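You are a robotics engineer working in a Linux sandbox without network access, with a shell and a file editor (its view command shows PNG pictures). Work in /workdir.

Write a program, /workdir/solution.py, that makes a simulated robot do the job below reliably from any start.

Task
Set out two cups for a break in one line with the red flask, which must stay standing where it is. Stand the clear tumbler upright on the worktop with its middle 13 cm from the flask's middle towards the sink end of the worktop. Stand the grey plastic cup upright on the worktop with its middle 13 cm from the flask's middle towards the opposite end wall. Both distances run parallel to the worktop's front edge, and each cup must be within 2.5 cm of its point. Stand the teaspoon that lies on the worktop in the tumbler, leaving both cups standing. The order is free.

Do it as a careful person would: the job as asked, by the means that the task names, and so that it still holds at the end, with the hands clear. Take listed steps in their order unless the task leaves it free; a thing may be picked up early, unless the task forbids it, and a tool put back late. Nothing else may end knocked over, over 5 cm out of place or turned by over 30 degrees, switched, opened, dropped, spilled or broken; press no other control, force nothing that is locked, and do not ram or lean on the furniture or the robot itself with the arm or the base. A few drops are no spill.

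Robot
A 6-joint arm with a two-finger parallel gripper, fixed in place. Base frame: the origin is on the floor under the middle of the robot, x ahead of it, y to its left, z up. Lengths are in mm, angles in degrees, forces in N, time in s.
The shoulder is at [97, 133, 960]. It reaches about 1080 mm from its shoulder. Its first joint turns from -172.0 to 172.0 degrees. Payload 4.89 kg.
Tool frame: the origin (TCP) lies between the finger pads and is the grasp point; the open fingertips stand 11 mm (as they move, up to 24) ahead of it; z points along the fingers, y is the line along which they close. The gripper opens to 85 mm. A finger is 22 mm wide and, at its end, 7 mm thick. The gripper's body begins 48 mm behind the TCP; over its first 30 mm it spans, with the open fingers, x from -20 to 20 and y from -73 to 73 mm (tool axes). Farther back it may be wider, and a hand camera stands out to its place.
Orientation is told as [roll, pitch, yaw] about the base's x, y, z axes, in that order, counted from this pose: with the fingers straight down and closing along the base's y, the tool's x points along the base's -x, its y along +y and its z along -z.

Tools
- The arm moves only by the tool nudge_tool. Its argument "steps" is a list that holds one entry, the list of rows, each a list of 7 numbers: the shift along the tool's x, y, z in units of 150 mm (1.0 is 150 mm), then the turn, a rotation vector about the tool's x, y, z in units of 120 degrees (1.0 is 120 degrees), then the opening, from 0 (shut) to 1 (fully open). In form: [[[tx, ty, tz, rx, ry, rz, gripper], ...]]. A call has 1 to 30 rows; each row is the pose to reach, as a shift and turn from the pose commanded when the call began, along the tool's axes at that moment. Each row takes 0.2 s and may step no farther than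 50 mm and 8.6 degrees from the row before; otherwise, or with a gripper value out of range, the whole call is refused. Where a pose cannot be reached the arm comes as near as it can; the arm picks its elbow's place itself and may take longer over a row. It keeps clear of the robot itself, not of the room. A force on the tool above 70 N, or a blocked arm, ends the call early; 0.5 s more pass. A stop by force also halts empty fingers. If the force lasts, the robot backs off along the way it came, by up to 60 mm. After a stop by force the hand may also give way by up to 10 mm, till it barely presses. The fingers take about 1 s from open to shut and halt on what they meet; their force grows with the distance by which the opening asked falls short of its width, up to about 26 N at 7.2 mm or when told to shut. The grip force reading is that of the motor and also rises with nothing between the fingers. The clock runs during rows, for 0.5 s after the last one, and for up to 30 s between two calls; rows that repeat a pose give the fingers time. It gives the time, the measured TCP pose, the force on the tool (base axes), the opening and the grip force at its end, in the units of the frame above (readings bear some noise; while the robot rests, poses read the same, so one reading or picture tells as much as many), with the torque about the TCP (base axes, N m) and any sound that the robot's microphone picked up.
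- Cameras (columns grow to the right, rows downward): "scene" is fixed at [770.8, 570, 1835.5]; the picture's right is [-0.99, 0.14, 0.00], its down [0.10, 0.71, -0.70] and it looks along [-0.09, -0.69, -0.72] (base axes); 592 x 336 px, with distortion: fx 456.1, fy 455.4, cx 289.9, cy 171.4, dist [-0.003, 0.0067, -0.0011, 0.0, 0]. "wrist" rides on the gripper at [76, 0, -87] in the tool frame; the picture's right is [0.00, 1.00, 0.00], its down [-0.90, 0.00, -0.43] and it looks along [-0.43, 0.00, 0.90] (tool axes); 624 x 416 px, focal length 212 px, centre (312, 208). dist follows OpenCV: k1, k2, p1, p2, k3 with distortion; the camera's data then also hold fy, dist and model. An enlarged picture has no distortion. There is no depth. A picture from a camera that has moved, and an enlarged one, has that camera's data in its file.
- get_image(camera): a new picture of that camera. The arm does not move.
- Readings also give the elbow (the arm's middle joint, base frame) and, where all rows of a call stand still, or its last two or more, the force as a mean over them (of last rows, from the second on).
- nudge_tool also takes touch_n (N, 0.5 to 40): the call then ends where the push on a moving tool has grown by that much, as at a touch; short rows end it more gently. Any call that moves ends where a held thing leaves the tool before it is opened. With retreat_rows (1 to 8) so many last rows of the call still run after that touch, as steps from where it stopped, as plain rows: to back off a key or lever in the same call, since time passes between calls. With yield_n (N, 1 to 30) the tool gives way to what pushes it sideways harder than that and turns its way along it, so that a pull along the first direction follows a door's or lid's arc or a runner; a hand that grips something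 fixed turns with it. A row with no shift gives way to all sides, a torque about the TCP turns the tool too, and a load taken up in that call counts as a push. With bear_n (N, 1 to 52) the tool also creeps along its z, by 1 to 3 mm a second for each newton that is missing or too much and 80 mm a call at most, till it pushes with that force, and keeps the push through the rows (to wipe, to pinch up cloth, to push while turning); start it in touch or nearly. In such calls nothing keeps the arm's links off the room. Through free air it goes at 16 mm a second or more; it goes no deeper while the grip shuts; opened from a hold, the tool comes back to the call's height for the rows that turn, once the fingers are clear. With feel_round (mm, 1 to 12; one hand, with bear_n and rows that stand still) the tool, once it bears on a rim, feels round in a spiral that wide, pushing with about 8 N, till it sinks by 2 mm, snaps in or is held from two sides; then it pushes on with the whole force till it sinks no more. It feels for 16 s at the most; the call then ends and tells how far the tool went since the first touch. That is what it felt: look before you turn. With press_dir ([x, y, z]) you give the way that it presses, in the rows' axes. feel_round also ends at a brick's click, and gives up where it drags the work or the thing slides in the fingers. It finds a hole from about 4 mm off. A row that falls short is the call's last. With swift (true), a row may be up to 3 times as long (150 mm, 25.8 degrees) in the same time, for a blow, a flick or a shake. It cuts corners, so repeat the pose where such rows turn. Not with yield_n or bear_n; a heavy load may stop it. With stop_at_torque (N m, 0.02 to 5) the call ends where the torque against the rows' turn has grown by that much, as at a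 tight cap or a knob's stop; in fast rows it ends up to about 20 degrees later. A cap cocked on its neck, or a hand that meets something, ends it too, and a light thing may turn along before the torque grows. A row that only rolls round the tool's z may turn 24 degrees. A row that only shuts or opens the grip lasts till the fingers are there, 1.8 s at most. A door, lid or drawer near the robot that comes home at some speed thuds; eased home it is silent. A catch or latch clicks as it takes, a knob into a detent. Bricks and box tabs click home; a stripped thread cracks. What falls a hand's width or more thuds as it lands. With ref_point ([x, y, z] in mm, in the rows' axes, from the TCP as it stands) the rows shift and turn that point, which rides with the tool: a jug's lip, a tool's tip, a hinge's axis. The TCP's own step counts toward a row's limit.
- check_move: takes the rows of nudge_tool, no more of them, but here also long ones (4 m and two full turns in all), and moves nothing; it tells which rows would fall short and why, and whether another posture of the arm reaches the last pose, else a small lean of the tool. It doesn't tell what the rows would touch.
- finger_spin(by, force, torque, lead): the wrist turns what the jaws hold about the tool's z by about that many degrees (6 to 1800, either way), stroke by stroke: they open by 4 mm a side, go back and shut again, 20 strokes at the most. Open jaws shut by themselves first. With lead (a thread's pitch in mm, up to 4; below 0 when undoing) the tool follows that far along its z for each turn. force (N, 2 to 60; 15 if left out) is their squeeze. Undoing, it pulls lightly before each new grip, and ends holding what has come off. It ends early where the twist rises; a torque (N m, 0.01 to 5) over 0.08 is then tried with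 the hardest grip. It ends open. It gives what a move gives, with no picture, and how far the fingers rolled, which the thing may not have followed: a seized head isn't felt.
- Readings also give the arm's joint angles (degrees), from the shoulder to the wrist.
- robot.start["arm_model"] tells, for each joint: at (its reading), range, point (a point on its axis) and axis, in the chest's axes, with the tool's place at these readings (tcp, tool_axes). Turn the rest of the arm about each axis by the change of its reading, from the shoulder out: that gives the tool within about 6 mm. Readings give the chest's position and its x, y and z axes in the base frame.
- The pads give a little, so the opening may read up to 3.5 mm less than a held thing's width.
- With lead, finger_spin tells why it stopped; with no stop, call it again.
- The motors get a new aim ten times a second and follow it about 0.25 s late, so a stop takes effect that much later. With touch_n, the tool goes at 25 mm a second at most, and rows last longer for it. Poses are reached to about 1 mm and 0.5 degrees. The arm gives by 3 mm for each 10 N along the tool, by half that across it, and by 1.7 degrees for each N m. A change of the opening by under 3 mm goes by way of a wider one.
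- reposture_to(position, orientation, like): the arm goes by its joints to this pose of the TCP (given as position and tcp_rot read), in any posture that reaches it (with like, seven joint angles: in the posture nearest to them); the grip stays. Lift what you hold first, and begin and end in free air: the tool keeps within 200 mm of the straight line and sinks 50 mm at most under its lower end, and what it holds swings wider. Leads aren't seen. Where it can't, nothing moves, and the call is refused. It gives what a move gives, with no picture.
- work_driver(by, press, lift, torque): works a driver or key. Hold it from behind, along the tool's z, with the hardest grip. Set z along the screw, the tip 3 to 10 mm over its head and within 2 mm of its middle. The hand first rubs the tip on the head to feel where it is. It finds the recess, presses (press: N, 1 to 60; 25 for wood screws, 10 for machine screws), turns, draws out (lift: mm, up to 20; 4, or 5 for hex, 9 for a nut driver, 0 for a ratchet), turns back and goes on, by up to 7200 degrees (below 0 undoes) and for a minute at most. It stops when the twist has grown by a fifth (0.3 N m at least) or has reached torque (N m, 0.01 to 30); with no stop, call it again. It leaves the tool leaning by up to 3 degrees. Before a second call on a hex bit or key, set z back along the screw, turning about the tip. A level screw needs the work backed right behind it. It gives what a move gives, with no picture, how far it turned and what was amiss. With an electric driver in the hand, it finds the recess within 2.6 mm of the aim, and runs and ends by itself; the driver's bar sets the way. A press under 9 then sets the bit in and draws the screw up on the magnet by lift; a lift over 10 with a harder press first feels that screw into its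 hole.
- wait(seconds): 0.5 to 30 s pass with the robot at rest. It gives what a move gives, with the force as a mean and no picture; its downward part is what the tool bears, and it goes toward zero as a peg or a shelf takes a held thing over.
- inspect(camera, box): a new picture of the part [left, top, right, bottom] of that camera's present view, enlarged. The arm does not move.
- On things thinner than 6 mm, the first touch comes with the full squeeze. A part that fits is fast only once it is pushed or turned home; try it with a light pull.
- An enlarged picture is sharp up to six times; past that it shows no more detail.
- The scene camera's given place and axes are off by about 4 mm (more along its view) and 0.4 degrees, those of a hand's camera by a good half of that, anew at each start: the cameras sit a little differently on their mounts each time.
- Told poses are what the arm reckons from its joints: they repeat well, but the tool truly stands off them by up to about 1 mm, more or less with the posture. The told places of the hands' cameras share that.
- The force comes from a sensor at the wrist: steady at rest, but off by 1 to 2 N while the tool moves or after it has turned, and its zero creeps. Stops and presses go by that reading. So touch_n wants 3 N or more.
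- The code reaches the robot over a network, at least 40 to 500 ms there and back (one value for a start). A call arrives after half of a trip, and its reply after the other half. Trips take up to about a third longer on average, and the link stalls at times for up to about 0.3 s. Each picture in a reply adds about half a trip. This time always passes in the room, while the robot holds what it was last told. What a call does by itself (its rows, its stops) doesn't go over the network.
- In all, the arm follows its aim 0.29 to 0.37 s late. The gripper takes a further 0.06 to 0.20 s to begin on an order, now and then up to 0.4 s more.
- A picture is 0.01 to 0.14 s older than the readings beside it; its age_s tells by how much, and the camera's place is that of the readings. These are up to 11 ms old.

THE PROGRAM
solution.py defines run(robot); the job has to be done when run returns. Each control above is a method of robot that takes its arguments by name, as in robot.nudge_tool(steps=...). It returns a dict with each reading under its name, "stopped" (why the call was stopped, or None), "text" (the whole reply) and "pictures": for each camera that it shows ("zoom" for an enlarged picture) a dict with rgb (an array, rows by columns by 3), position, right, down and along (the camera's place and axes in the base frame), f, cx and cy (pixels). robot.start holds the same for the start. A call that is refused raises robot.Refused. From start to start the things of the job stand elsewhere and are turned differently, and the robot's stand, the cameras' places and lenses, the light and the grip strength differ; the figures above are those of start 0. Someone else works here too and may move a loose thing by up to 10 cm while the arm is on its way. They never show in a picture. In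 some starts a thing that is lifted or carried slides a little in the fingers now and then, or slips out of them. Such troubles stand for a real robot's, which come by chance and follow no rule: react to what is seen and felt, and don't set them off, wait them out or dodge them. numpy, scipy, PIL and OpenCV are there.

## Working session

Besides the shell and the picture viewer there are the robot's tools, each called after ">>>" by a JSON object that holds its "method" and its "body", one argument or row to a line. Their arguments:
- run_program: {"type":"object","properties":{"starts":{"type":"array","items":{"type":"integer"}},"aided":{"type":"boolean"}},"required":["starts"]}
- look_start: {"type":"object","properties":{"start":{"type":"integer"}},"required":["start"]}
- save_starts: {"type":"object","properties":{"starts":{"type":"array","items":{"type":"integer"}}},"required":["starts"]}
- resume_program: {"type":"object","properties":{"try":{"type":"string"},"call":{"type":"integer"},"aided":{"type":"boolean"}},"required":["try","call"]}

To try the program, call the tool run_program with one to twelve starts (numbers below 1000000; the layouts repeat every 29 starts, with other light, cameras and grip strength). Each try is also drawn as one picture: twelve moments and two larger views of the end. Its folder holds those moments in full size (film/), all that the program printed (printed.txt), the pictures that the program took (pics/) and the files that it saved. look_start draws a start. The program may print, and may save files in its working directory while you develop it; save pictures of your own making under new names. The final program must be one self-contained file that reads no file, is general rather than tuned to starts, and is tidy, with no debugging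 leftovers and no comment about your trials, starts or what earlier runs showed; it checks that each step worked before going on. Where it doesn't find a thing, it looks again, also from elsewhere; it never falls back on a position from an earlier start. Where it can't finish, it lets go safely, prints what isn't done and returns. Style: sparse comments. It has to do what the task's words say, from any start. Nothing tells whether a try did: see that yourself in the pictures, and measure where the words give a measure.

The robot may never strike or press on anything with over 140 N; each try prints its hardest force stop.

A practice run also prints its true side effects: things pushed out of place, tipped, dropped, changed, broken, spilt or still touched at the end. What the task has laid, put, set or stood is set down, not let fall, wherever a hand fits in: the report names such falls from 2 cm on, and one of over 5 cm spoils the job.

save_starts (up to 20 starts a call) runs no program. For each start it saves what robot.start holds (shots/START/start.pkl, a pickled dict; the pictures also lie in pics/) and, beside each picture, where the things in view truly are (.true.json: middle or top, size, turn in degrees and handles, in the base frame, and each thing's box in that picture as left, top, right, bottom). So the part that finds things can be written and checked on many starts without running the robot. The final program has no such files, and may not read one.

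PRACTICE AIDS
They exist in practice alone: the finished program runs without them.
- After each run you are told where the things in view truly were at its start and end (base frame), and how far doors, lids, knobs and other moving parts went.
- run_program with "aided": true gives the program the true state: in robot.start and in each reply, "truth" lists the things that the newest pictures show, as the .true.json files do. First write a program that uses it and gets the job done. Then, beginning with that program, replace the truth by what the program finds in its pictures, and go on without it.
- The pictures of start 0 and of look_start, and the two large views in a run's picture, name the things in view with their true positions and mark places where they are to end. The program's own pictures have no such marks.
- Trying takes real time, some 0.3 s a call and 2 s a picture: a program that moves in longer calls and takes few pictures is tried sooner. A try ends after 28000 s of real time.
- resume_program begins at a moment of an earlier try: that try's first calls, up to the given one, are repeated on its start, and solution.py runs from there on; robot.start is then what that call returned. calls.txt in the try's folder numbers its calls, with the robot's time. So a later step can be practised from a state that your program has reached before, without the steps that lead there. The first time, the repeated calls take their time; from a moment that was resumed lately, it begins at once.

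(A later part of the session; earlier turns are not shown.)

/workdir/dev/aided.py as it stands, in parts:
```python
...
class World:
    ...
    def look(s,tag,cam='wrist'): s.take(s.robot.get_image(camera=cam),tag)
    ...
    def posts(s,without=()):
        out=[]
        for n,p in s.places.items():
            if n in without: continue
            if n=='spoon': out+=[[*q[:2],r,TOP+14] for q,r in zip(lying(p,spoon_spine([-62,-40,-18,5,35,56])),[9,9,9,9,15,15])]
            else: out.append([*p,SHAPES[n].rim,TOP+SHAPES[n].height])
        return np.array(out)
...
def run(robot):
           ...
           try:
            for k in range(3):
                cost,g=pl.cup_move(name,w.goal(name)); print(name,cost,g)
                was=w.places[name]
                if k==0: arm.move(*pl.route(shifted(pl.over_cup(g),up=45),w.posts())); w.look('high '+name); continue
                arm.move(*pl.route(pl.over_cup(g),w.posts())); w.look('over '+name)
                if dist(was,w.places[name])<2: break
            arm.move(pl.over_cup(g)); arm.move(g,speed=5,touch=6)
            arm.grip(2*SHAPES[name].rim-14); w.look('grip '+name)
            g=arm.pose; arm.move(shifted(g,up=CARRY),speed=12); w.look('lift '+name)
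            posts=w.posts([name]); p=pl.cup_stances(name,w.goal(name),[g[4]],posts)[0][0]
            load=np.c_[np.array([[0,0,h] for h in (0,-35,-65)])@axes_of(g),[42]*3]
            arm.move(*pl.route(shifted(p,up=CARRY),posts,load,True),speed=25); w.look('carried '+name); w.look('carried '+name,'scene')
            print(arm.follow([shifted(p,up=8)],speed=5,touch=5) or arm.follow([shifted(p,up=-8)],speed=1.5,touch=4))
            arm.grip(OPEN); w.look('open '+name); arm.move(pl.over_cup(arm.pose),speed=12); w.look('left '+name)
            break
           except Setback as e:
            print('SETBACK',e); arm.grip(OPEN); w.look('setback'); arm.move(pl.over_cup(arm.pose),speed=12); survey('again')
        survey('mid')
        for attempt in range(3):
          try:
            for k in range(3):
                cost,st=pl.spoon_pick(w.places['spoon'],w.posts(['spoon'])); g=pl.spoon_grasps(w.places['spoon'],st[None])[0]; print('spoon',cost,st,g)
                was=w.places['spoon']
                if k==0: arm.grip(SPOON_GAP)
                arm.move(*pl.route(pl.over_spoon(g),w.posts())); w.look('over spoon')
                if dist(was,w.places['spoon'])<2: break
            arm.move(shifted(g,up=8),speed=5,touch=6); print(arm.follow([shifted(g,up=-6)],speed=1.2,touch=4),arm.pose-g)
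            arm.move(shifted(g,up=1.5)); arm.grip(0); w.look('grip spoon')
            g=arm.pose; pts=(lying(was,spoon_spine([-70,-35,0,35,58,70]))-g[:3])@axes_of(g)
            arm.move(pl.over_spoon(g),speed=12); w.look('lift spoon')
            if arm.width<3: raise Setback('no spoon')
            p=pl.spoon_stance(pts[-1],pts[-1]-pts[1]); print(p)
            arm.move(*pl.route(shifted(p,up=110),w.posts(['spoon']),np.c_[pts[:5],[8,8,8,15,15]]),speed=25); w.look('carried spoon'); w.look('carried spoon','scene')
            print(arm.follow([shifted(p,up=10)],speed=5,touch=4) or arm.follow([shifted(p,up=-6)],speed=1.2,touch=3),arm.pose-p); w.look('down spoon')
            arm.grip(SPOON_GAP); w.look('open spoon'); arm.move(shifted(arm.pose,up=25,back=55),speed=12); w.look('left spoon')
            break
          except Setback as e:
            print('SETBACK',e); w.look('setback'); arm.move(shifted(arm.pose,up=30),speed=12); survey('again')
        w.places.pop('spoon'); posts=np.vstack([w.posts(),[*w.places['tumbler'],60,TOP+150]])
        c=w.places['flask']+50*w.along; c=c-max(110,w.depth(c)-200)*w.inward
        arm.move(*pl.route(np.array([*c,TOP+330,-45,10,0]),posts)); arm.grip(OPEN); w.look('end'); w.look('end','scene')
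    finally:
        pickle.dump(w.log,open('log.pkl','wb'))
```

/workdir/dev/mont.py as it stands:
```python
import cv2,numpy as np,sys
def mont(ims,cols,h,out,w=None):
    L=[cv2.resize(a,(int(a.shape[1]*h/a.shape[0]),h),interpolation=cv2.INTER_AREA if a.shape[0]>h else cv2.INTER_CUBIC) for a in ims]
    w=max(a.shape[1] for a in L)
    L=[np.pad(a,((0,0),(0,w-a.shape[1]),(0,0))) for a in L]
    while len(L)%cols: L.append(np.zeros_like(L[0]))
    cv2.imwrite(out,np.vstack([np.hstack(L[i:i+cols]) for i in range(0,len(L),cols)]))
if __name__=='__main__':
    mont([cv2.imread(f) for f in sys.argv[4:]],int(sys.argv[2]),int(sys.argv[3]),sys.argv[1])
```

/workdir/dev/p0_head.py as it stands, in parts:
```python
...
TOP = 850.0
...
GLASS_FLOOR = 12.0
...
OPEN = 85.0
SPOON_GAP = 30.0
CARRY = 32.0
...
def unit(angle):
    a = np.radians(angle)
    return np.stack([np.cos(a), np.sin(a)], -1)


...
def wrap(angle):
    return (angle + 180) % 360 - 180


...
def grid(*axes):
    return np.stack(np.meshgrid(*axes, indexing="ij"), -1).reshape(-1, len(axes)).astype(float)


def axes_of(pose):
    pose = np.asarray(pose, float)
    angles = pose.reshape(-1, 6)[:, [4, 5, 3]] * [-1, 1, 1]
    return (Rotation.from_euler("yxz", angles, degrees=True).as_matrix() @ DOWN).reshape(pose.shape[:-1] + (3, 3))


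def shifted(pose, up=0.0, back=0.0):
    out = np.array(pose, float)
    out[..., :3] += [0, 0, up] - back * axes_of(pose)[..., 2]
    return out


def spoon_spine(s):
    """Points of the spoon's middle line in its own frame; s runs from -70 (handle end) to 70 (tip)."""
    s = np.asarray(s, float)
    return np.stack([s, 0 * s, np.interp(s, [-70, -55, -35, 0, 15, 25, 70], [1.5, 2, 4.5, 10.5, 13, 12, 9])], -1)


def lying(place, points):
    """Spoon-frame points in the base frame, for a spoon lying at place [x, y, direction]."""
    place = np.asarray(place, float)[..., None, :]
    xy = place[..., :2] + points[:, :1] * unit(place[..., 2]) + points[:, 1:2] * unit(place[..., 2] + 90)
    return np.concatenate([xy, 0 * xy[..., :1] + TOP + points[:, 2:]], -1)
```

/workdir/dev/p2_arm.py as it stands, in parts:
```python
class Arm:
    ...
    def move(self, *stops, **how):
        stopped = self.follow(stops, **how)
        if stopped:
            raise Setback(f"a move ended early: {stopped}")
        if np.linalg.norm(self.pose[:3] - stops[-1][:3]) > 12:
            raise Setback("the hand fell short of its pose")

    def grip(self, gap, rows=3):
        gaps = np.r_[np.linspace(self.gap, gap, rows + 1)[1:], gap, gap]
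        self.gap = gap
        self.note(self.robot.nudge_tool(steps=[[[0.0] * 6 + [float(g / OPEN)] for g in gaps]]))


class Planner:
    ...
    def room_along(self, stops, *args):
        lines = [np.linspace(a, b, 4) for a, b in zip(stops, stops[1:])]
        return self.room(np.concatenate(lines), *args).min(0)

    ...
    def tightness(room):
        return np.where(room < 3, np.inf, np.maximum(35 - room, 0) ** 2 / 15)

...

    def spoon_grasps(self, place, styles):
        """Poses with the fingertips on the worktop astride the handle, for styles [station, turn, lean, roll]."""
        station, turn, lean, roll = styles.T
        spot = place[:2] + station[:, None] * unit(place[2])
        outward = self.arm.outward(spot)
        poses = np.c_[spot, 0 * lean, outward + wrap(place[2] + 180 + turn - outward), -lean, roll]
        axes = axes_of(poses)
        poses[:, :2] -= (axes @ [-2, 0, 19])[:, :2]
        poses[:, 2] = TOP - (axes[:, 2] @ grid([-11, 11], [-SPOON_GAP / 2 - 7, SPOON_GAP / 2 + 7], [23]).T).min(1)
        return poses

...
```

```bash
cd /workdir; sed -e 's/: the force on the tool changed.*//' runs/003_start5/printed.txt | grep -v LOOK | cut -c1-130 | head -42; echo; grep -E "^spoon|grip spoon" runs/003_start12/printed.txt | cut -c1-200
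cat > dev/show.py <<'E'
import pickle,sys,cv2,re
sys.path.insert(0,'dev')
from mont import mont
L=[]
for run in sys.argv[4:]:
  for e in pickle.load(open(f'runs/{run}/log.pkl','rb')):
    for k,p in e['pictures'].items():
        if re.search(sys.argv[1],e['tag']+' '+k):
            a=p['rgb'][...,::-1].copy(); cv2.putText(a,run+' '+e['tag'],(5,20),0,.7,(0,255,255),2); L.append(a)
mont(L,int(sys.argv[2]),int(sys.argv[3]),'dev/a.png')
E
python3 dev/show.py '(over|lift|left|end|carried spoon|open spoon).*wrist' 4 300 003_start5
```

```text
    3.0 10 None [629.8, -290.1, 1180.1] [0.0, 0.1, -44.9] F [2.4, -2.0, -2.4] w 85.2 0.0 None {}
tumbler 21.83612713877015 [825.4752846   57.15013096 926.28557522  -5.62349652  50.
   0.        ]
    7.6 14 None [816.0, 58.2, 1014.1] [-0.2, -50.1, -5.6] F [1.6, 0.3, 5.3] w 85.2 0.0 None {}
tumbler 21.83612713877015 [825.4752846   57.15013096 926.28557522  -5.62349652  50.
   0.        ]
    10.0 5 None [814.8, 58.0, 969.8] [-0.2, -50.1, -5.6] F [1.2, 0.7, 5.1] w 85.2 0.1 None {}
    12.0 4 None [814.8, 58.1, 968.8] [-0.2, -50.1, -5.6] F [1.5, 0.8, 5.7] w 85.2 0.0 None {}
    14.9 10 6 [825.4, 57.1, 926.4] [0.2, -49.6, -5.4] F [0.2, 0.7, -0.4] w 85.2 0.0 None {}
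    17.6 5 None [825.3, 57.3, 926.6] [0.2, -49.6, -5.4] F [0.0, 0.3, -0.3] w 79.2 21.5 None {}
    20.0 6 None [825.2, 57.5, 958.5] [0.2, -49.6, -5.4] F [-0.3, 0.2, -3.2] w 79.2 21.3 None {}
    27.1 28 None [948.3, -541.4, 956.3] [0.6, -49.5, -59.3] F [1.9, -3.7, -6.0] w 79.2 21.0 None {}
    29.7 6 5 [950.5, -541.1, 934.5] [-0.1, -49.6, -58.8] F [0.6, -0.7, -1.1] w 79.2 21.3 None {}
    32.3 12 4 [949.7, -540.7, 926.2] [0.1, -49.7, -58.4] F [-0.3, 1.0, 0.2] w 79.2 21.7 stopped in row 9
stopped in row 9
    34.2 5 None [949.7, -540.6, 926.2] [0.1, -49.7, -58.4] F [0.0, 0.4, -0.5] w 85.2 0.1 None {}
    36.8 7 None [944.3, -531.5, 969.2] [0.1, -49.7, -58.4] F [-0.2, 1.2, -0.9] w 85.2 0.0 None {}
cup 15.800112425233403 [ 556.42453157 -593.00763122  934.63830409  -59.89082352   35.
    0.        ]
    41.7 17 None [552.9, -585.5, 1026.4] [-0.1, -35.2, -59.8] F [-0.1, 0.8, -3.0] w 85.2 0.1 None {}
cup 15.800112425233403 [ 556.42453157 -593.00763122  934.63830409  -59.89082352   35.
    0.        ]
    44.1 5 None [552.1, -585.9, 979.7] [-0.4, -34.8, -59.7] F [0.2, 1.0, -2.4] w 85.2 0.0 None {}
    46.1 4 None [551.9, -585.9, 979.8] [0.4, -35.0, -60.1] F [0.4, 0.1, -2.1] w 85.2 0.0 None {}
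    49.2 11 6 [556.9, -592.8, 935.5] [-0.2, -35.2, -59.8] F [-0.4, 0.4, -0.1] w 85.2 0.2 None {}
    51.7 5 None [556.8, -592.7, 935.7] [-0.2, -35.2, -59.8] F [-1.0, -0.1, 0.1] w 71.5 21.0 None {}
    54.1 6 None [556.9, -592.8, 966.9] [-0.2, -35.2, -59.8] F [-0.3, 0.6, -1.3] w 71.5 21.1 None {}
    58.1 13 None [766.2, -725.8, 966.0] [0.0, -35.2, -23.4] F [-2.0, 2.5, 1.3] w 71.5 21.2 None {}
    60.8 6 5 [765.8, -725.7, 942.6] [0.0, -35.2, -23.4] F [-0.3, 0.6, 0.0] w 71.5 21.5 None {}
    63.3 12 4 [765.6, -725.3, 935.6] [-0.1, -35.3, -23.4] F [0.7, -0.9, 1.2] w 71.5 21.1 stopped in row 9
stopped in row 9
    65.8 5 None [765.5, -725.2, 935.6] [-0.1, -35.2, -23.1] F [0.4, -0.4, 0.3] w 85.2 0.1 None {}
    68.4 7 None [758.7, -722.7, 980.8] [-0.1, -35.2, -23.1] F [0.7, -0.1, -0.4] w 85.2 0.2 None {}
    72.8 15 None [581.9, -342.1, 1181.9] [0.0, 0.2, -44.9] F [-0.1, -2.2, -5.3] w 85.2 0.0 None {}
spoon 1.5 [-36.   0.  28.   0.] [ 511.78895534 -274.97223452  875.47198183 -168.          -28.
    0.        ]
    76.5 5 None [581.9, -342.4, 1181.9] [0.4, 0.3, -44.9] F [0.2, -1.8, -5.4] w 30.5 0.1 None {}
    82.2 23 None [502.7, -277.4, 923.7] [0.4, 27.8, -167.9] F [3.5, -3.5, -11.2] w 30.5 0.0 None {}
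    85.4 10 6 [511.4, -274.3, 883.0] [0.0, 28.1, -168.1] F [0.1, 0.2, -0.2] w 30.5 0.1 None {}
    88.2 13 4 [511.7, -275.5, 875.1] [0.0, 28.2, -168.1] F [0.3, 0.6, 0.3] w 30.5 0.0 stopped in row 11
stopped in row 11
 -2.00000000e-01  1.27222187e-14]

spoon 76.14376030915884 [-44.  11.  45.  -7.] [ 620.52769093 -370.90305839  876.54355345   61.          -45.
LOOK grip spoon {'tumbler': ([759.0, -349.0, 896.0], -134.0, 0), 'cup': ([577.0, -532.0, 900.0], -85.0, 0), 'spoon': ([588.0, -416.0, 857.0], -130.0, 0), 'flask': ([668.0, -440.0, 976.0], -135.0, 0)}
spoon 76.14376030915884 [-44.  11.  45.  -7.] [ 620.52769093 -370.90305839  876.54355345   61.          -45.
LOOK grip spoon {'tumbler': ([759.0, -349.0, 896.0], -134.0, 0), 'cup': ([577.0, -532.0, 900.0], -85.0, 0), 'spoon': ([587.0, -416.0, 857.0], -130.0, 5), 'flask': ([668.0, -440.0, 976.0], -135.0, 0)}
spoon 74.37494586488774 [-44.  11.  45.  -7.] [ 619.52769093 -370.90305839  876.54355345   61.          -45.
LOOK grip spoon {'tumbler': ([759.0, -349.0, 896.0], -134.0, 0), 'cup': ([577.0, -532.0, 900.0], -85.0, 0), 'spoon': ([587.0, -416.0, 857.0], -130.0, 5), 'flask': ([668.0, -440.0, 976.0], -135.0, 0)}
```

View /workdir/dev/a.png

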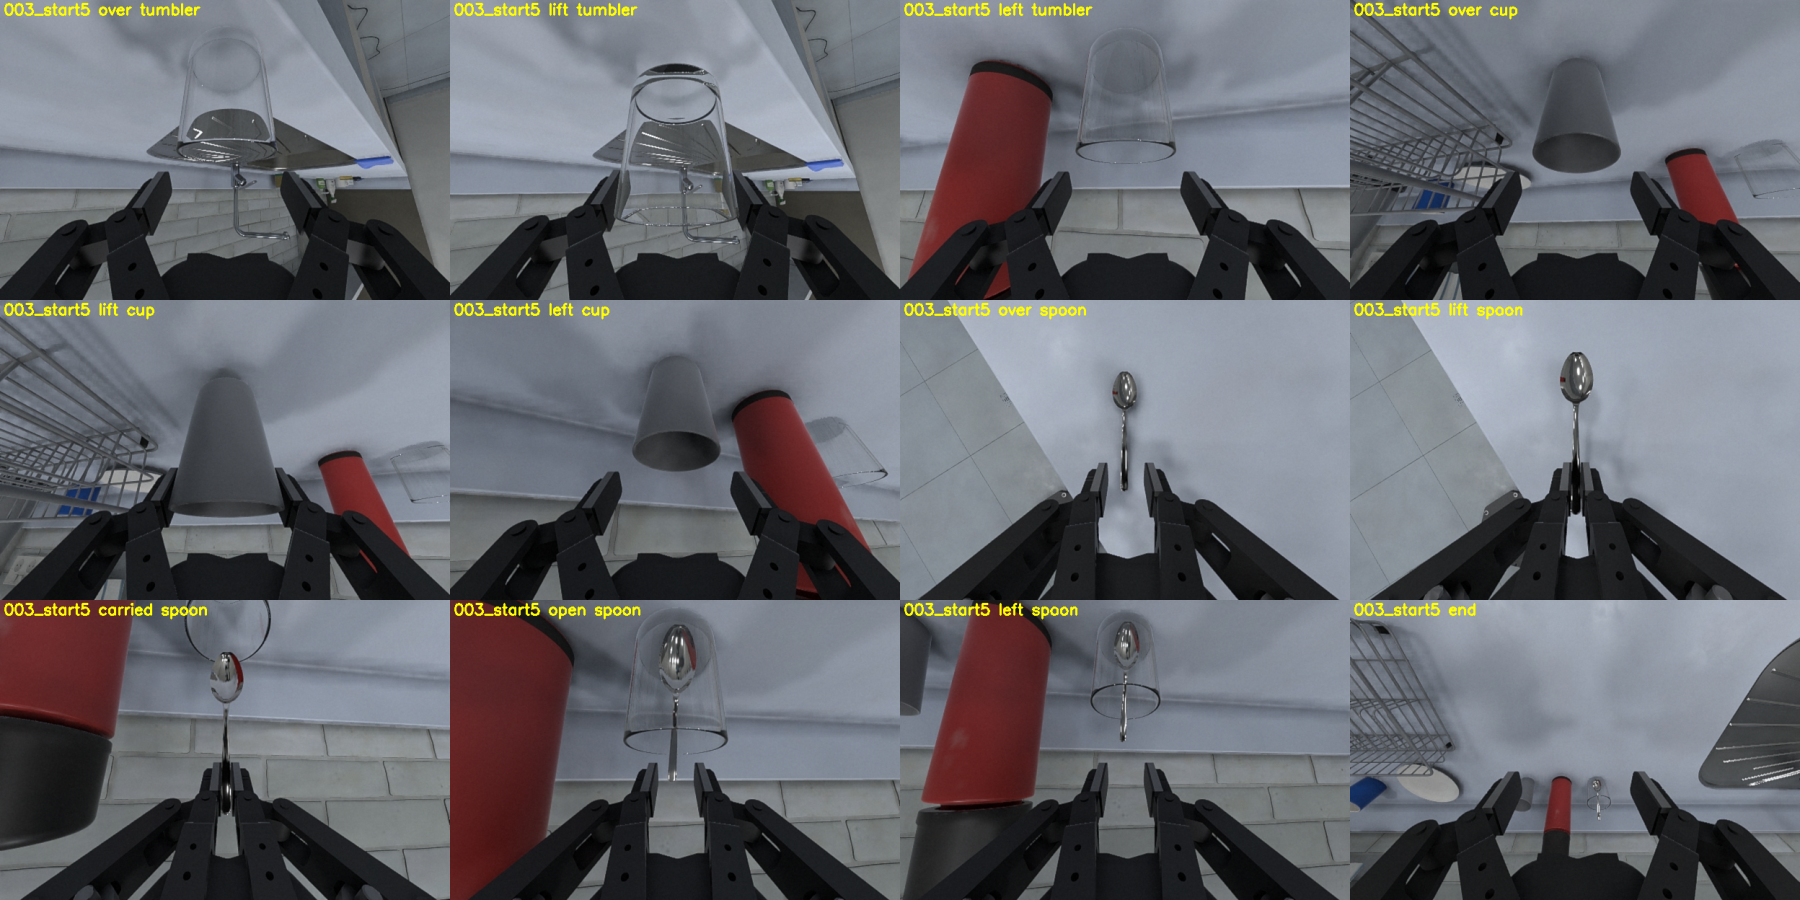

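```bash
cd /workdir; python3 - <<'E'
s=open('dev/p2_arm.py').read()
a=s.index('    def spoon_grasps'); 
s=s[:a]+'''    def spoon_grasps(self, place, styles, gap=SPOON_GAP):
        """Poses with the fingertips on the worktop astride the handle, for styles [station, turn, lean, roll]."""
        station, turn, lean, roll = styles.T
        spot = place[:2] + station[:, None] * unit(place[2])
        outward = self.arm.outward(spot)
        poses = np.c_[spot, 0 * lean, outward + wrap(place[2] + 180 + turn - outward), -lean, roll]
        axes = axes_of(poses)
        poses[:, 2] = TOP - (axes[:, 2] @ grid([-11, 11], [-gap / 2 - 7, gap / 2 + 7], [23]).T).min(1)
        poses[:, :2] -= np.einsum("nij,nj->ni", axes, np.c_[np.clip(-lean / 5, -6, 6), 0 * lean, 0 * lean + 20])[:, :2]
        return poses

    @staticmethod
    def over_spoon(grasp):
        return shifted(grasp, up=20, back=30)

    @staticmethod
    def in_hand(place, grasp):
        """Six points along the spoon, from the handle's end to the tip, in the tool frame."""
        return (lying(place, spoon_spine([-70, -35, 0, 35, 58, 70])) - grasp[:3]) @ axes_of(grasp)

    def spoon_costs(self, place, styles, posts):
        poses = self.spoon_grasps(place, styles)
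        room = self.room_along([poses, self.over_spoon(poses)], SPOON_GAP, posts)
        bite = spoon_spine(styles[:, 0])[:, 2] - 16 * np.sin(np.radians(np.abs(styles[:, 3])))
        return self.tightness(np.where(bite > 2.4, room, 0)), poses

    def spoon_pick(self, place, posts):
        """Cost and style of the best grip by which a lying spoon can be stood in the tumbler."""
        styles = grid([-36, -28, -20], [0, -5, 5, -11, 11], [5, 12, 20, 28, 36, 45], [0, -6, 6, -11, 11, -16, 16])
        cost, poses = self.spoon_costs(place, styles, posts)
        cost += np.abs(styles - [-36, 0, 28, 0]) @ [0.6, 0.8, 0.5, 1.2]
        best = np.argsort(cost)[:12]
        total = [cost[i] + self.spoon_stance(self.in_hand(place, poses[i]))[0] for i in best]
        return min(total), styles[best[np.argmin(total)]]

    def spoon_stance(self, held):
        """Cost and pose for standing a held spoon on the tumbler's floor."""
        centre = self.world.places["tumbler"]
        tip, direction = held[-1], held[-1] - held[1]
        turn, lean = grid(np.arange(-120, 121, 10), [0, 6, 12]).T
        tilt = np.degrees(np.arctan2(direction[0], direction[2])) - lean
        heading = self.arm.outward(centre) + turn
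        poses = np.c_[centre - 0.7 * lean[:, None] * unit(heading), 0 * turn + TOP + GLASS_FLOOR, heading, tilt, 0 * turn]
        poses[:, :3] -= axes_of(poses) @ tip
        stops = [shifted(poses, up=110), poses, shifted(poses, up=25, back=55)]
        room = self.room_along(stops, SPOON_GAP, self.world.posts(without=["spoon", "tumbler"]))
        over_rim = self.room(poses, SPOON_GAP, self.world.posts(without=["spoon"]))
        cost = self.tightness(room) + self.tightness(np.where(over_rim > -5, over_rim + 20, 0))
        cost += 0.06 * np.abs(turn) + 0.5 * np.abs(lean - 10)
        return cost.min(), poses[cost.argmin()]
'''
open('dev/p2_arm.py','w').write(s)
s=open('dev/aided.py').read()
s=s.replace("arm.move(shifted(g,up=1.5)); arm.grip(0)","up=arm.pose[2]-g[2]+1.2; arm.move(shifted(g,up=up)); arm.grip(14); arm.move(shifted(pl.spoon_grasps(was,st[None],10)[0],up=up)); arm.grip(0)")
s=s.replace("p=pl.spoon_stance(pts[-1],pts[-1]-pts[1])","p=pl.spoon_stance(pts)[1]")
s=s.replace("w.look('grip '+name)","").replace("w.look('open '+name);","").replace("; w.look('down spoon')","").replace(" w.look('open spoon');","").replace("; w.look('grip spoon')","")
s=s.replace("import pickle","import pickle\nnp.set_printoptions(precision=1,suppress=True,linewidth=200)")
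open('dev/aided.py','w').write(s)
E
sed -i 's/SPOON_GAP = 30.0/SPOON_GAP = 26.0/' dev/p0_head.py
cat >> dev/aided.py <<'E'
import io,contextlib,traceback
_run=run
def run(robot):
    f=open('trace.txt','w')
    with contextlib.redirect_stdout(f):
        try: _run(robot)
        except Exception: traceback.print_exc(file=f); print('SETBACK crash')
    f.close()
    for l in open('trace.txt'):
        if 'SETBACK' in l: print(l.strip()[:150])
E
cat dev/p0_head.py dev/p2_arm.py dev/aided.py > solution.py; python3 -c "import solution"
```

```text
(no output)
```

>>> {"method": "run_program", "body": {
  "starts": [1,2,3,4,6,7,8,9,11,12,13,16],
  "aided": true
}}

```text
start 1: the program ran to its end; ended at 126 s after 59 calls; force stops 0; side effects: none; picture: runs/004_start1/film.png
truly, at the start (base frame, mm): tumbler middle [688.0, -156.0, 896.0], turned 61.0 degrees; right worktop top [508.0, -748.0, 850.0], turned -135.0 degrees; plastic cup middle [493.0, -490.0, 900.0], turned 179.0 degrees; teaspoon middle [568.0, -329.0, 857.0], turned 96.0 degrees; glass top [688.0, -156.0, 862.0], turned 61.0 degrees; vacuum flask middle [951.0, -359.0, 976.0], turned -135.0 degrees
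truly, at the end (base frame, mm): tumbler middle [1044.0, -268.0, 896.0], turned 32.0 degrees; right worktop top [508.0, -748.0, 850.0], turned -135.0 degrees; plastic cup middle [859.0, -450.0, 900.0], turned -129.0 degrees; teaspoon middle [1054.0, -276.0, 918.0], turned 138.0 degrees; glass top [1044.0, -268.0, 862.0], turned 32.0 degrees; vacuum flask middle [951.0, -359.0, 976.0], turned -135.0 degrees; flask cup middle [951.0, -359.0, 1082.0], turned -135.0 degrees
SETBACK crash

start 2: the program ran to its end; ended at 127 s after 63 calls; force stops 0; side effects: none; picture: runs/004_start2/film.png
truly, at the start (base frame, mm): tumbler middle [996.0, -128.0, 896.0], turned -14.0 degrees; right worktop top [508.0, -748.0, 850.0], turned -135.0 degrees; plastic cup middle [594.0, -537.0, 900.0], turned -130.0 degrees; teaspoon middle [717.0, -269.0, 857.0], turned -150.0 degrees; vacuum flask middle [803.0, -637.0, 976.0], turned -135.0 degrees; flask cup middle [803.0, -637.0, 1082.0], turned -135.0 degrees
truly, at the end (base frame, mm): tumbler middle [895.0, -546.0, 896.0], turned -69.0 degrees; right worktop top [508.0, -748.0, 850.0], turned -135.0 degrees; plastic cup middle [712.0, -728.0, 900.0], turned -91.0 degrees; teaspoon middle [904.0, -555.0, 917.0], turned 137.0 degrees; vacuum flask middle [803.0, -637.0, 976.0], turned -135.0 degrees; flask cup middle [803.0, -637.0, 1082.0], turned -135.0 degrees

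start 3: the program ran to its end; ended at 126 s after 63 calls; force stops 0; side effects: none; picture: runs/004_start3/film.png
truly, at the start (base frame, mm): tumbler middle [729.0, -230.0, 896.0], turned 66.0 degrees; right worktop top [402.0, -783.0, 850.0], turned -135.0 degrees; plastic cup middle [215.0, -520.0, 900.0], turned -122.0 degrees; teaspoon middle [613.0, -153.0, 857.0], turned 82.0 degrees; glass top [729.0, -230.0, 862.0], turned 66.0 degrees; vacuum flask middle [535.0, -430.0, 976.0], turned -135.0 degrees; flask cup middle [535.0, -430.0, 1082.0], turned -135.0 degrees
truly, at the end (base frame, mm): tumbler middle [627.0, -338.0, 896.0], turned 14.0 degrees; right worktop top [402.0, -783.0, 850.0], turned -135.0 degrees; plastic cup middle [443.0, -523.0, 900.0], turned -120.0 degrees; teaspoon middle [637.0, -345.0, 917.0], turned 142.0 degrees; vacuum flask middle [535.0, -430.0, 976.0], turned -135.0 degrees; flask cup middle [535.0, -430.0, 1082.0], turned -135.0 degrees

start 4: the program ran to its end; ended at 112 s after 65 calls; force stops 0; side effects: none; picture: runs/004_start4/film.png
truly, at the start (base frame, mm): tumbler middle [747.0, -240.0, 896.0], turned 105.0 degrees; right worktop top [437.0, -748.0, 850.0], turned -135.0 degrees; plastic cup middle [488.0, -540.0, 900.0], turned 149.0 degrees; teaspoon middle [591.0, -191.0, 857.0], turned -142.0 degrees; glass top [747.0, -240.0, 862.0], turned 105.0 degrees; vacuum flask middle [845.0, -360.0, 976.0], turned -135.0 degrees
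truly, at the end (base frame, mm): tumbler middle [936.0, -268.0, 896.0], turned 63.0 degrees; right worktop top [437.0, -748.0, 850.0], turned -135.0 degrees; plastic cup middle [753.0, -453.0, 900.0], turned -150.0 degrees; teaspoon middle [946.0, -277.0, 917.0], turned 142.0 degrees; vacuum flask middle [845.0, -360.0, 976.0], turned -135.0 degrees; flask cup middle [845.0, -360.0, 1082.0], turned -135.0 degrees

start 6: the program ran to its end; ended at 123 s after 63 calls; force stops 0; side effects: none; picture: runs/004_start6/film.png
truly, at the start (base frame, mm): tumbler middle [677.0, 5.0, 896.0], turned -77.0 degrees; right worktop top [366.0, -536.0, 850.0], turned -135.0 degrees; plastic cup middle [561.0, -227.0, 900.0], turned 160.0 degrees; teaspoon middle [491.0, -81.0, 857.0], turned -91.0 degrees; vacuum flask middle [750.0, -384.0, 976.0], turned -135.0 degrees
truly, at the end (base frame, mm): tumbler middle [843.0, -291.0, 896.0], turned -64.0 degrees; right worktop top [366.0, -536.0, 850.0], turned -135.0 degrees; plastic cup middle [658.0, -475.0, 900.0], turned -160.0 degrees; teaspoon middle [853.0, -298.0, 917.0], turned 144.0 degrees; glass top [843.0, -291.0, 862.0], turned -64.0 degrees; vacuum flask middle [750.0, -384.0, 976.0], turned -135.0 degrees; flask cup middle [750.0, -384.0, 1082.0], turned -135.0 degrees

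start 7: the program ran to its end; ended at 186 s after 97 calls; force stops 0; side effects: spoon was dropped, not set down; picture: runs/004_start7/film.png
truly, at the start (base frame, mm): tumbler middle [757.0, -127.0, 896.0], turned 127.0 degrees; right worktop top [402.0, -783.0, 850.0], turned -135.0 degrees; plastic cup middle [530.0, -230.0, 900.0], turned 120.0 degrees; teaspoon middle [647.0, -286.0, 857.0], turned 175.0 degrees; glass top [757.0, -127.0, 862.0], turned 127.0 degrees; vacuum flask middle [828.0, -303.0, 976.0], turned -135.0 degrees; flask cup middle [828.0, -303.0, 1082.0], turned -135.0 degrees
truly, at the end (base frame, mm): tumbler middle [920.0, -211.0, 896.0], turned 76.0 degrees; plastic cup middle [736.0, -399.0, 900.0], turned 162.0 degrees; teaspoon middle [756.0, -180.0, 857.0], turned 117.0 degrees; vacuum flask middle [831.0, -298.0, 976.0], turned -134.0 degrees; flask cup middle [831.0, -298.0, 1082.0], turned -134.0 degrees
SETBACK no spoon
SETBACK a move ended early: stopped in row 4: the held thing left the tool; the commanded pose is now the measured one
SETBACK a move ended early: stopped in row 6: the held thing left the tool; the commanded pose is now the measured one

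start 8: the program ran to its end; ended at 117 s after 65 calls; force stops 0; side effects: none; picture: runs/004_start8/film.png
truly, at the start (base frame, mm): tumbler middle [876.0, -264.0, 896.0], turned -76.0 degrees; right worktop top [437.0, -748.0, 850.0], turned -135.0 degrees; plastic cup middle [388.0, -490.0, 900.0], turned -55.0 degrees; teaspoon middle [601.0, -269.0, 857.0], turned 86.0 degrees; glass top [876.0, -264.0, 862.0], turned -76.0 degrees; vacuum flask middle [559.0, -546.0, 976.0], turned -135.0 degrees
truly, at the end (base frame, mm): tumbler middle [651.0, -455.0, 896.0], turned -131.0 degrees; right worktop top [437.0, -748.0, 850.0], turned -135.0 degrees; plastic cup middle [466.0, -639.0, 900.0], turned -73.0 degrees; teaspoon middle [658.0, -465.0, 917.0], turned 128.0 degrees; vacuum flask middle [559.0, -546.0, 976.0], turned -135.0 degrees; flask cup middle [559.0, -546.0, 1082.0], turned -135.0 degrees

start 9: the program ran to its end; ended at 126 s after 65 calls; force stops 0; side effects: none; picture: runs/004_start9/film.png
truly, at the start (base frame, mm): tumbler middle [903.0, -35.0, 896.0], turned -35.0 degrees; right worktop top [472.0, -713.0, 850.0], turned -135.0 degrees; plastic cup middle [612.0, -364.0, 900.0], turned 25.0 degrees; teaspoon middle [685.0, -74.0, 857.0], turned -38.0 degrees; vacuum flask middle [761.0, -331.0, 976.0], turned -135.0 degrees
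truly, at the end (base frame, mm): tumbler middle [852.0, -240.0, 896.0], turned -30.0 degrees; right worktop top [472.0, -713.0, 850.0], turned -135.0 degrees; plastic cup middle [668.0, -423.0, 900.0], turned 65.0 degrees; teaspoon middle [864.0, -246.0, 917.0], turned 150.0 degrees; vacuum flask middle [761.0, -331.0, 976.0], turned -135.0 degrees; flask cup middle [761.0, -331.0, 1082.0], turned -135.0 degrees

start 11: the program ran to its end; ended at 139 s after 79 calls; force stops 0; side effects: none; picture: runs/004_start11/film.png
truly, at the start (base frame, mm): tumbler middle [884.0, -177.0, 896.0], turned 12.0 degrees; plastic cup middle [519.0, -393.0, 900.0], turned -145.0 degrees; teaspoon middle [602.0, -216.0, 857.0], turned -148.0 degrees; vacuum flask middle [670.0, -461.0, 976.0], turned -135.0 degrees
truly, at the end (base frame, mm): tumbler middle [763.0, -369.0, 896.0], turned -44.0 degrees; plastic cup middle [578.0, -553.0, 900.0], turned -179.0 degrees; teaspoon middle [772.0, -377.0, 917.0], turned 140.0 degrees; vacuum flask middle [670.0, -461.0, 976.0], turned -135.0 degrees; flask cup middle [670.0, -461.0, 1082.0], turned -135.0 degrees
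SETBACK no spoon

start 12: the program ran to its end; ended at 140 s after 77 calls; force stops 0; side effects: none; picture: runs/004_start12/film.png
truly, at the start (base frame, mm): tumbler middle [673.0, -224.0, 896.0], turned -158.0 degrees; plastic cup middle [466.0, -398.0, 900.0], turned -54.0 degrees; teaspoon middle [588.0, -416.0, 857.0], turned -130.0 degrees; vacuum flask middle [668.0, -440.0, 976.0], turned -135.0 degrees; flask cup middle [668.0, -440.0, 1082.0], turned -135.0 degrees
truly, at the end (base frame, mm): tumbler middle [760.0, -349.0, 896.0], turned -135.0 degrees; right worktop top [402.0, -783.0, 850.0], turned -135.0 degrees; plastic cup middle [576.0, -532.0, 900.0], turned -83.0 degrees; teaspoon middle [709.0, -353.0, 857.0], turned -62.0 degrees; vacuum flask middle [668.0, -440.0, 976.0], turned -135.0 degrees; flask cup middle [668.0, -440.0, 1082.0], turned -135.0 degrees
SETBACK a move ended early: stopped in row 6: the held thing left the tool; the commanded pose is now the measured one

start 13: the program ran to its end; ended at 142 s after 65 calls; force stops 0; side effects: none; picture: runs/004_start13/film.png
truly, at the start (base frame, mm): tumbler middle [845.0, -71.0, 896.0], turned 94.0 degrees; right worktop top [472.0, -713.0, 850.0], turned -135.0 degrees; plastic cup middle [545.0, -236.0, 900.0], turned 11.0 degrees; teaspoon middle [699.0, -76.0, 857.0], turned -48.0 degrees; vacuum flask middle [696.0, -328.0, 976.0], turned -135.0 degrees; flask cup middle [696.0, -328.0, 1082.0], turned -135.0 degrees; dish rack middle [306.0, -740.0, 913.0], turned -135.0 degrees
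truly, at the end (base frame, mm): tumbler middle [787.0, -236.0, 896.0], turned 105.0 degrees; right worktop top [472.0, -713.0, 850.0], turned -135.0 degrees; plastic cup middle [604.0, -419.0, 900.0], turned 52.0 degrees; teaspoon middle [797.0, -244.0, 917.0], turned 137.0 degrees; glass top [787.0, -236.0, 862.0], turned 105.0 degrees; vacuum flask middle [696.0, -328.0, 976.0], turned -135.0 degrees; flask cup middle [696.0, -328.0, 1082.0], turned -135.0 degrees

start 16: the program ran to its end; ended at 117 s after 65 calls; force stops 0; side effects: none; picture: runs/004_start16/film.png
truly, at the start (base frame, mm): tumbler middle [822.0, -45.0, 896.0], turned -94.0 degrees; right worktop top [437.0, -748.0, 850.0], turned -135.0 degrees; plastic cup middle [451.0, -550.0, 900.0], turned 171.0 degrees; teaspoon middle [480.0, -387.0, 857.0], turned 147.0 degrees; vacuum flask middle [770.0, -367.0, 976.0], turned -135.0 degrees; dish rack middle [241.0, -805.0, 913.0], turned -135.0 degrees
truly, at the end (base frame, mm): tumbler middle [863.0, -274.0, 896.0], turned -79.0 degrees; right worktop top [437.0, -748.0, 850.0], turned -135.0 degrees; plastic cup middle [682.0, -462.0, 900.0], turned 145.0 degrees; teaspoon middle [875.0, -280.0, 917.0], turned 147.0 degrees; vacuum flask middle [770.0, -367.0, 976.0], turned -135.0 degrees; flask cup middle [770.0, -367.0, 1082.0], turned -135.0 degrees
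```

```bash
cd /workdir; tail -4 runs/004_start1/trace.txt | cut -c1-200; for s in 7 11 12; do echo == $s; sed -n '/^spoon/,$p' runs/004_start$s/trace.txt | sed -e 's/: the force on the tool changed.*//' -e "s/'tumbler': ([^)]*), //" -e "s/'cup': ([^)]*), //" -e 's/\.0\b//g' | grep -v '^stopped' | uniq| cut -c1-125 | head -$((s==7?52:22)); done; grep -h '^spoon' runs/004*/trace.txt
```

```text
  File "solution.py", line 237, in route
    raise Setback("no clear route")
<run_path>.Setback: no clear route
SETBACK crash
== 7
spoon 27.90789861651214 [-36.   0.   5.  -6.] [ 683.8 -287.1  875.8   -5.    -5.    -6. ]
    70 5 None [703.9, -219.6, 1180.7] [0.4, -0.1, -45.1] F [-0.2, 0.2, -0.7] w 26.1 0.1 None {}
    73.8 13 None [685.9, -284.6, 925.7] [-6.1, 5.3, -5.6] F [-0.1, -0.4, 0.5] w 26.1 0.1 None {}
LOOK over spoon {'spoon': ([629, -204, 857], 173, 13), 'flask': ([828, -303, 976], -135, 0)}
spoon 8.26816057125463 [-36.   0.  20.   0.] [ 667.8 -208.8  875.4   -7.   -20.     0. ]
    76.9 9 None [678.3, -209.9, 923.4] [0.1, 19.8, -7] F [0.5, 1.3, -0.6] w 26.1 0 None {}
LOOK over spoon {'spoon': ([629, -204, 857], 173, 13), 'flask': ([828, -303, 976], -135, 0)}
    80 10 6 [667.7, -209.1, 883.2] [0.1, 19.8, -7] F [1.4, 0.5, -0.2] w 26.1 0 None {}
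    82.6 13 4 [667.5, -208.9, 876.1] [-0.3, 20.1, -7.1] F [-0.7, -0.4, 1.4] w 26.1 0.3 stopped in row 10
    84.2 4 None [667.4, -209, 877.1] [0.2, 19.8, -7] F [-0.4, 0, 0.8] w 26.1 0.1 None {}
    86.1 5 None [667.9, -208.4, 877] [0.2, 19.8, -7] F [-0.8, 0.1, 0.7] w 14.4 0 None {}
    87.8 4 None [667.7, -209, 877] [0, 20.3, -7] F [-0.4, 0.7, 0.5] w 14.4 0.1 None {}
    95.6 5 None [667.7, -209.1, 877.5] [0, 20.2, -7] F [-0.8, 0.2, 0.1] w 2.7 14.5 None {}
    98.1 8 None [677.9, -209.6, 925.4] [0, 20.2, -7] F [0.1, -0.2, -0.9] w 2.7 14.8 None {}
LOOK lift spoon {'spoon': ([640, -202, 908], 163, 87), 'flask': ([828, -303, 976], -135, 0)}
SETBACK no spoon
LOOK setback {'spoon': ([640, -202, 908], 163, 87), 'flask': ([828, -303, 976], -135, 0)}
    100.6 6 None [678.3, -210.1, 955.7] [0, 20.2, -7] F [0.4, 0.2, -0.1] w 2.7 14.5 None {}
    103.7 10 None [713.6, -209.3, 1179.8] [0.1, 0.3, -44.9] F [-2.2, -0.2, -1] w 2.7 14.7 None {}
LOOK again {'spoon': ([694, -185, 1150], 125, 90), 'flask': ([828, -303, 976], -135, 0)}
spoon 16.74488537383274 [-36.   0.   5.   0.] [ 715.1 -215.1  873.9  -55.    -5.     0. ]
    106.5 5 None [713.6, -209.5, 1179.7] [0, 0.3, -44.9] F [-2, -0.6, 0] w 25.5 0.1 None {'heard': 'thud'}
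    110.2 13 None [717.3, -218.4, 923.7] [-0.2, 4.6, -54.9] F [-1.4, 0.1, 0] w 25.5 0 None {}
LOOK over spoon {'spoon': ([770, -304, 857], 81, 18), 'flask': ([828, -303, 976], -135, 0)}
spoon inf [-36.   0.   5.   0.] [ 764.3 -340.3  873.9  -99.    -5.     0. ]
    115 17 None [763.9, -343.1, 923.8] [0.1, 5.1, -99.1] F [-2.1, 1.5, 0.3] w 25.5 0 None {}
LOOK over spoon {'spoon': ([770, -304, 857], 81, 18), 'flask': ([828, -303, 976], -135, 0)}
    118 10 6 [764, -340.7, 882.3] [0.2, 5.1, -99.1] F [0.7, -0.5, 0.3] w 25.5 0 None {}
    120.8 14 4 [763.8, -340.5, 874.6] [0.1, 5, -99.1] F [0.6, -0.6, 1.2] w 25.5 0.1 stopped in row 11
    122.5 4 None [764.1, -339.6, 875.2] [-0.4, 5.3, -99.2] F [-0.1, -0.6, 0.1] w 25.5 0.1 None {}
    124.5 5 None [764.2, -339.6, 875.3] [-0.6, 4.9, -99.1] F [-0.3, -0.4, -0.5] w 13.5 0 None {}
    126.2 4 None [764.7, -340.1, 876.6] [0.1, 5.1, -99.1] F [-0.3, -0.4, -1] w 13.5 0 None {}
    129.5 5 None [765, -340.5, 879.3] [0.3, 5.2, -98.8] F [0.1, -1.1, 6.4] w 0 15 None {}
    130.8 8 None [764.3, -340.7, 880.6] [0.1, 5.2, -98.8] F [0.2, -0.3, -0.6] w 0 0 stopped in row 4: the held thing left the
SETBACK a move ended early: stopped in row 4: the held thing left the tool; the commanded pose is now the measured one
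LOOK setback {'spoon': ([771, -303, 857], 85, 0), 'flask': ([828, -303, 976], -135, 0)}
    133 6 None [764.4, -340.3, 910.6] [0.1, 5.1, -98.8] F [0.2, 0.3, -0.1] w 0 0.1 None {}
    138.1 20 None [716.7, -207.5, 1180.1] [0.2, -0.1, -44.9] F [-0.6, -1.9, -0.6] w 0 0.1 None {}
LOOK again {'spoon': ([771, -303, 857], 85, 0), 'flask': ([828, -303, 976], -137, 0)}
spoon inf [-36.   0.   5.   0.] [ 767.8 -339.6  873.9  -95.    -5.     0. ]
    141.3 5 None [716.7, -207.6, 1180.2] [0.2, -0.1, -44.9] F [-0.5, -1.7, -0.2] w 26.1 0.1 None {}
    145.8 17 None [766.2, -341.7, 923.5] [-0.3, 5.1, -95.1] F [-0.4, -0.7, -0.3] w 26.1 0.1 None {}
LOOK over spoon {'spoon': ([771, -303, 857], 85, 0), 'flask': ([835, -303, 977], -125, 0)}
    148.8 10 6 [767.8, -340.3, 881.7] [0.2, 4.9, -95.1] F [0.6, 0.2, -0.3] w 26.1 0.1 None {}
    151.6 13 4 [767.7, -340, 874.5] [0.1, 4.9, -95.2] F [-0.9, -0.6, 0.3] w 26.1 0.3 stopped in row 10
    153.2 4 None [768.3, -339.3, 875.7] [-0.2, 5.3, -94.8] F [-1.6, -2, 0.3] w 26.1 0.1 None {}
    155.3 5 None [768.3, -339.4, 875.8] [-0.4, 5.2, -95] F [-1.7, -1.5, -0.4] w 14.1 0.4 None {}
    157 4 None [767.9, -339.4, 875.4] [0.3, 4.9, -94.8] F [-1, -1.2, -0.4] w 14.1 0 None {}
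    163.9 5 None [767.9, -339.3, 875.5] [0.3, 4.9, -94.8] F [-1.2, -0.6, -0.3] w 8.4 13.3 None {}
    166.3 8 None [767.2, -342.1, 925.5] [0.3, 4.9, -94.8] F [-1, -0.3, -0.6] w 8.4 12.7 None {}
LOOK lift spoon {'spoon': ([770, -305, 907], 85, 0), 'flask': ([837, -301, 976], -123, 0)}
[ 917.7 -204.4  969.7  -72.4   75.6   -0. ]
== 11
spoon 2.048371265022847 [-36.   0.  28.   0.] [ 636.3 -194.6  875.5   32.   -28.     0. ]
    63 5 None [588.5, -334.7, 1179.9] [0.3, -0.3, -45.5] F [-1.6, -1.9, -1.1] w 26.5 0.1 None {}
    67.1 16 None [646.8, -186.5, 921.3] [0.3, 28.1, 32.3] F [-2.3, -6.7, -2.3] w 26.5 0 None {}
LOOK over spoon {'spoon': ([602, -216, 857], -148, 0), 'flask': ([670, -461, 976], -135, 0)}
    69.9 10 6 [636.3, -195.2, 883.4] [-0.2, 28.1, 32] F [1.6, 0.4, 0.4] w 26.5 0 None {}
    72.4 13 4 [636.2, -195.1, 876.3] [-0.1, 28.1, 32] F [-0.3, -0.2, -0.3] w 26.5 0.5 stopped in row 9
    73.8 4 None [636.9, -193.8, 877.5] [-0.2, 28.1, 32] F [-0.4, 0.1, -0.5] w 26.5 0.1 None {}
    75.7 5 None [636.9, -193.8, 877.4] [-0.2, 28.1, 32] F [-0.8, 0.1, -0.6] w 14.4 0.1 None {}
    77.2 4 None [635.7, -194.7, 877.6] [0.4, 27.6, 32.3] F [-0.6, 0, -0.2] w 14.4 0.1 None {}
    80 5 None [635.8, -195.1, 877.6] [0.4, 27.6, 32.3] F [-0.7, -0.1, -1.5] w 0 21.1 None {}
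    82.3 8 None [648.5, -187.7, 924] [0.4, 27.6, 32.3] F [-0.5, -0.4, -0.7] w 0 20.6 None {}
LOOK lift spoon {'spoon': ([531, -229, 857], -148, 5), 'flask': ([670, -461, 976], -135, 0)}
SETBACK no spoon
LOOK setback {'spoon': ([531, -229, 857], -148, 5), 'flask': ([670, -461, 976], -135, 0)}
    84.4 6 None [648.2, -187.2, 954.3] [0.4, 27.6, 32.3] F [-1, 0.3, -0.9] w 0 21 None {}
    88.5 16 None [577.4, -344.6, 1180.9] [-0.3, 0, -45.1] F [0.1, 4.9, 1] w 0 21.5 None {}
LOOK again {'spoon': ([531, -229, 857], -148, 5), 'flask': ([670, -461, 976], -135, 0)}
spoon 2.048371265022847 [-36.   0.  28.   0.] [ 565.3 -207.6  875.5   32.   -28.     0. ]
    91.3 5 None [577.5, -344.5, 1180.8] [-0.3, 0, -45.1] F [-0.2, 4.6, 1] w 26 0 None {}
    95.4 16 None [578.3, -200, 921.3] [-0.1, 27.9, 31.6] F [-1.1, 0.4, -0.9] w 26 0.2 None {}
LOOK over spoon {'spoon': ([531, -229, 857], -148, 5), 'flask': ([670, -461, 976], -135, 0)}
    98.2 10 6 [565.4, -207.7, 883.7] [0, 27.9, 32.1] F [0.1, 0.2, 0.5] w 26 0.1 None {}
== 12
spoon 76.6615781490393 [-36.  11.  45.  -6.] [ 614.3 -378.8  876.    61.   -45.    -6. ]
    89.3 5 None [569.5, -354.6, 1179.9] [-0.3, 0, -44.9] F [1, -0.5, -0.8] w 26.5 0.1 None {}
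    95.5 26 None [621.8, -359, 917.5] [-8.1, 44.4, 55.3] F [6.3, 0, -5.3] w 26.5 0.1 None {}
LOOK over spoon {'spoon': ([588, -416, 857], -130, 0), 'flask': ([668, -440, 976], -135, 0)}
    98.2 9 6 [614.6, -378.4, 884.3] [-8.7, 44.5, 54.9] F [0.9, 0.1, 0.4] w 26.5 0 None {}
    100.8 13 4 [614.8, -378.4, 875.8] [-8.4, 45, 55.1] F [0.4, -0.2, 0.4] w 26.5 0.1 stopped in row 10
    102.3 4 None [613.7, -379, 877.2] [-8.7, 44.5, 54.9] F [0.5, -0.3, -0.1] w 26.5 0.2 None {}
    104.3 5 None [613.6, -379, 877.1] [-8.7, 44.5, 54.9] F [0, -0.7, 0] w 14.3 0.1 None {}
    105.8 4 None [614.5, -378.3, 875.8] [-8.4, 45, 55] F [0.3, -0.3, 0.1] w 14.3 0.1 None {}
    113.3 5 None [614.5, -378.4, 875.9] [-8.5, 45, 55] F [-0.4, -0.4, -0.1] w 8.5 7.2 None {}
    115.4 7 None [623.7, -359.2, 916.6] [-8.4, 45, 55.1] F [-0.2, -0.7, -0.7] w 8.5 6.9 None {}
LOOK lift spoon {'spoon': ([599, -399, 897], -127, 2), 'flask': ([668, -440, 976], -135, 0)}
[ 739.  -351.1  977.4  -66.2   36.3   -0. ]
    119.8 17 None [627.1, -251.8, 1129.6] [-3.5, 14.4, 5.5] F [-3.8, -0.7, 2.4] w 8.5 7 None {}
    123.9 16 None [739.2, -350.8, 1087.5] [0, -36.3, -66.2] F [-6.7, 1.5, 6] w 8.5 6.9 None {}
LOOK carried spoon {'spoon': ([751, -380, 1040], -64, 108), 'flask': ([668, -440, 976], -135, 0)}
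    129.2 22 4 [738.5, -351.5, 992.7] [0, -36.4, -66.2] F [0, 0.1, 1.2] w 0 20.5 stopped in row 22: the held thing left the t
    131.7 5 None [738.5, -351.2, 992.7] [-0.2, -36.7, -66.1] F [-0.6, 0.3, 1] w 26.5 0.1 None {}
    134.4 10 None [725.4, -321.8, 1061.2] [-0.1, -36.6, -66.2] F [0.7, -0.3, -0.7] w 25.8 0.1 None {}
LOOK left spoon {'spoon': ([709, -353, 857], -62, 18), 'flask': ([668, -440, 976], -135, 0)}
    137.2 9 None [625.2, -326.8, 1180] [0, -9.7, -45] F [0.4, -1.1, -1.6] w 25.8 0.2 None {}
    139.8 5 None [625.2, -326.8, 1180] [0, -9.7, -45] F [0.7, -1, -1.4] w 85.3 0.1 None {}
spoon 3.2483712650227874 [-36.   0.  28.   0.] [ 572.2 -369.2  875.5  -84.   -28.     0. ]
spoon 2.048371265022847 [-36.   0.  28.   0.] [ 636.3 -194.6  875.5   32.   -28.     0. ]
spoon 2.048371265022847 [-36.   0.  28.   0.] [ 565.3 -207.6  875.5   32.   -28.     0. ]
spoon 76.6615781490393 [-36.  11.  45.  -6.] [ 614.3 -378.8  876.    61.   -45.    -6. ]
spoon 2.648371265022787 [-36.   0.  28.   0.] [671.9 -45.9 875.5 132.  -28.    0. ]
spoon 2.650249738708926 [-36.   0.  28.   0.] [ 513.9 -409.   875.5  -33.   -28.     0. ]
spoon 2.048371265022787 [-36.   0.  28.   0.] [ 752.  -248.8  875.5   30.   -28.     0. ]
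spoon 9.844387391026489 [-36.   0.  12.   0.] [ 607.7 -190.4  874.8  -98.   -12.     0. ]
spoon 2.6956123495580364 [-36.   0.  28.   0.] [ 622.9 -166.1  875.5   38.   -28.     0. ]
spoon 2.648371265022787 [-36.   0.  28.   0.] [491.7 -40.6 875.5  89.  -28.    0. ]
spoon 27.90789861651214 [-36.   0.   5.  -6.] [ 683.8 -287.1  875.8   -5.    -5.    -6. ]
spoon 8.26816057125463 [-36.   0.  20.   0.] [ 667.8 -208.8  875.4   -7.   -20.     0. ]
spoon 16.74488537383274 [-36.   0.   5.   0.] [ 715.1 -215.1  873.9  -55.    -5.     0. ]
spoon inf [-36.   0.   5.   0.] [ 764.3 -340.3  873.9  -99.    -5.     0. ]
spoon inf [-36.   0.   5.   0.] [ 767.8 -339.6  873.9  -95.    -5.     0. ]
spoon 6.344004461877707 [-36.   0.  20.   0.] [ 598.3 -308.   875.4  -94.   -20.     0. ]
spoon 2.689250644328755 [-36.   0.  28.   0.] [653.1 -49.1 875.5 142.  -28.    0. ]
```

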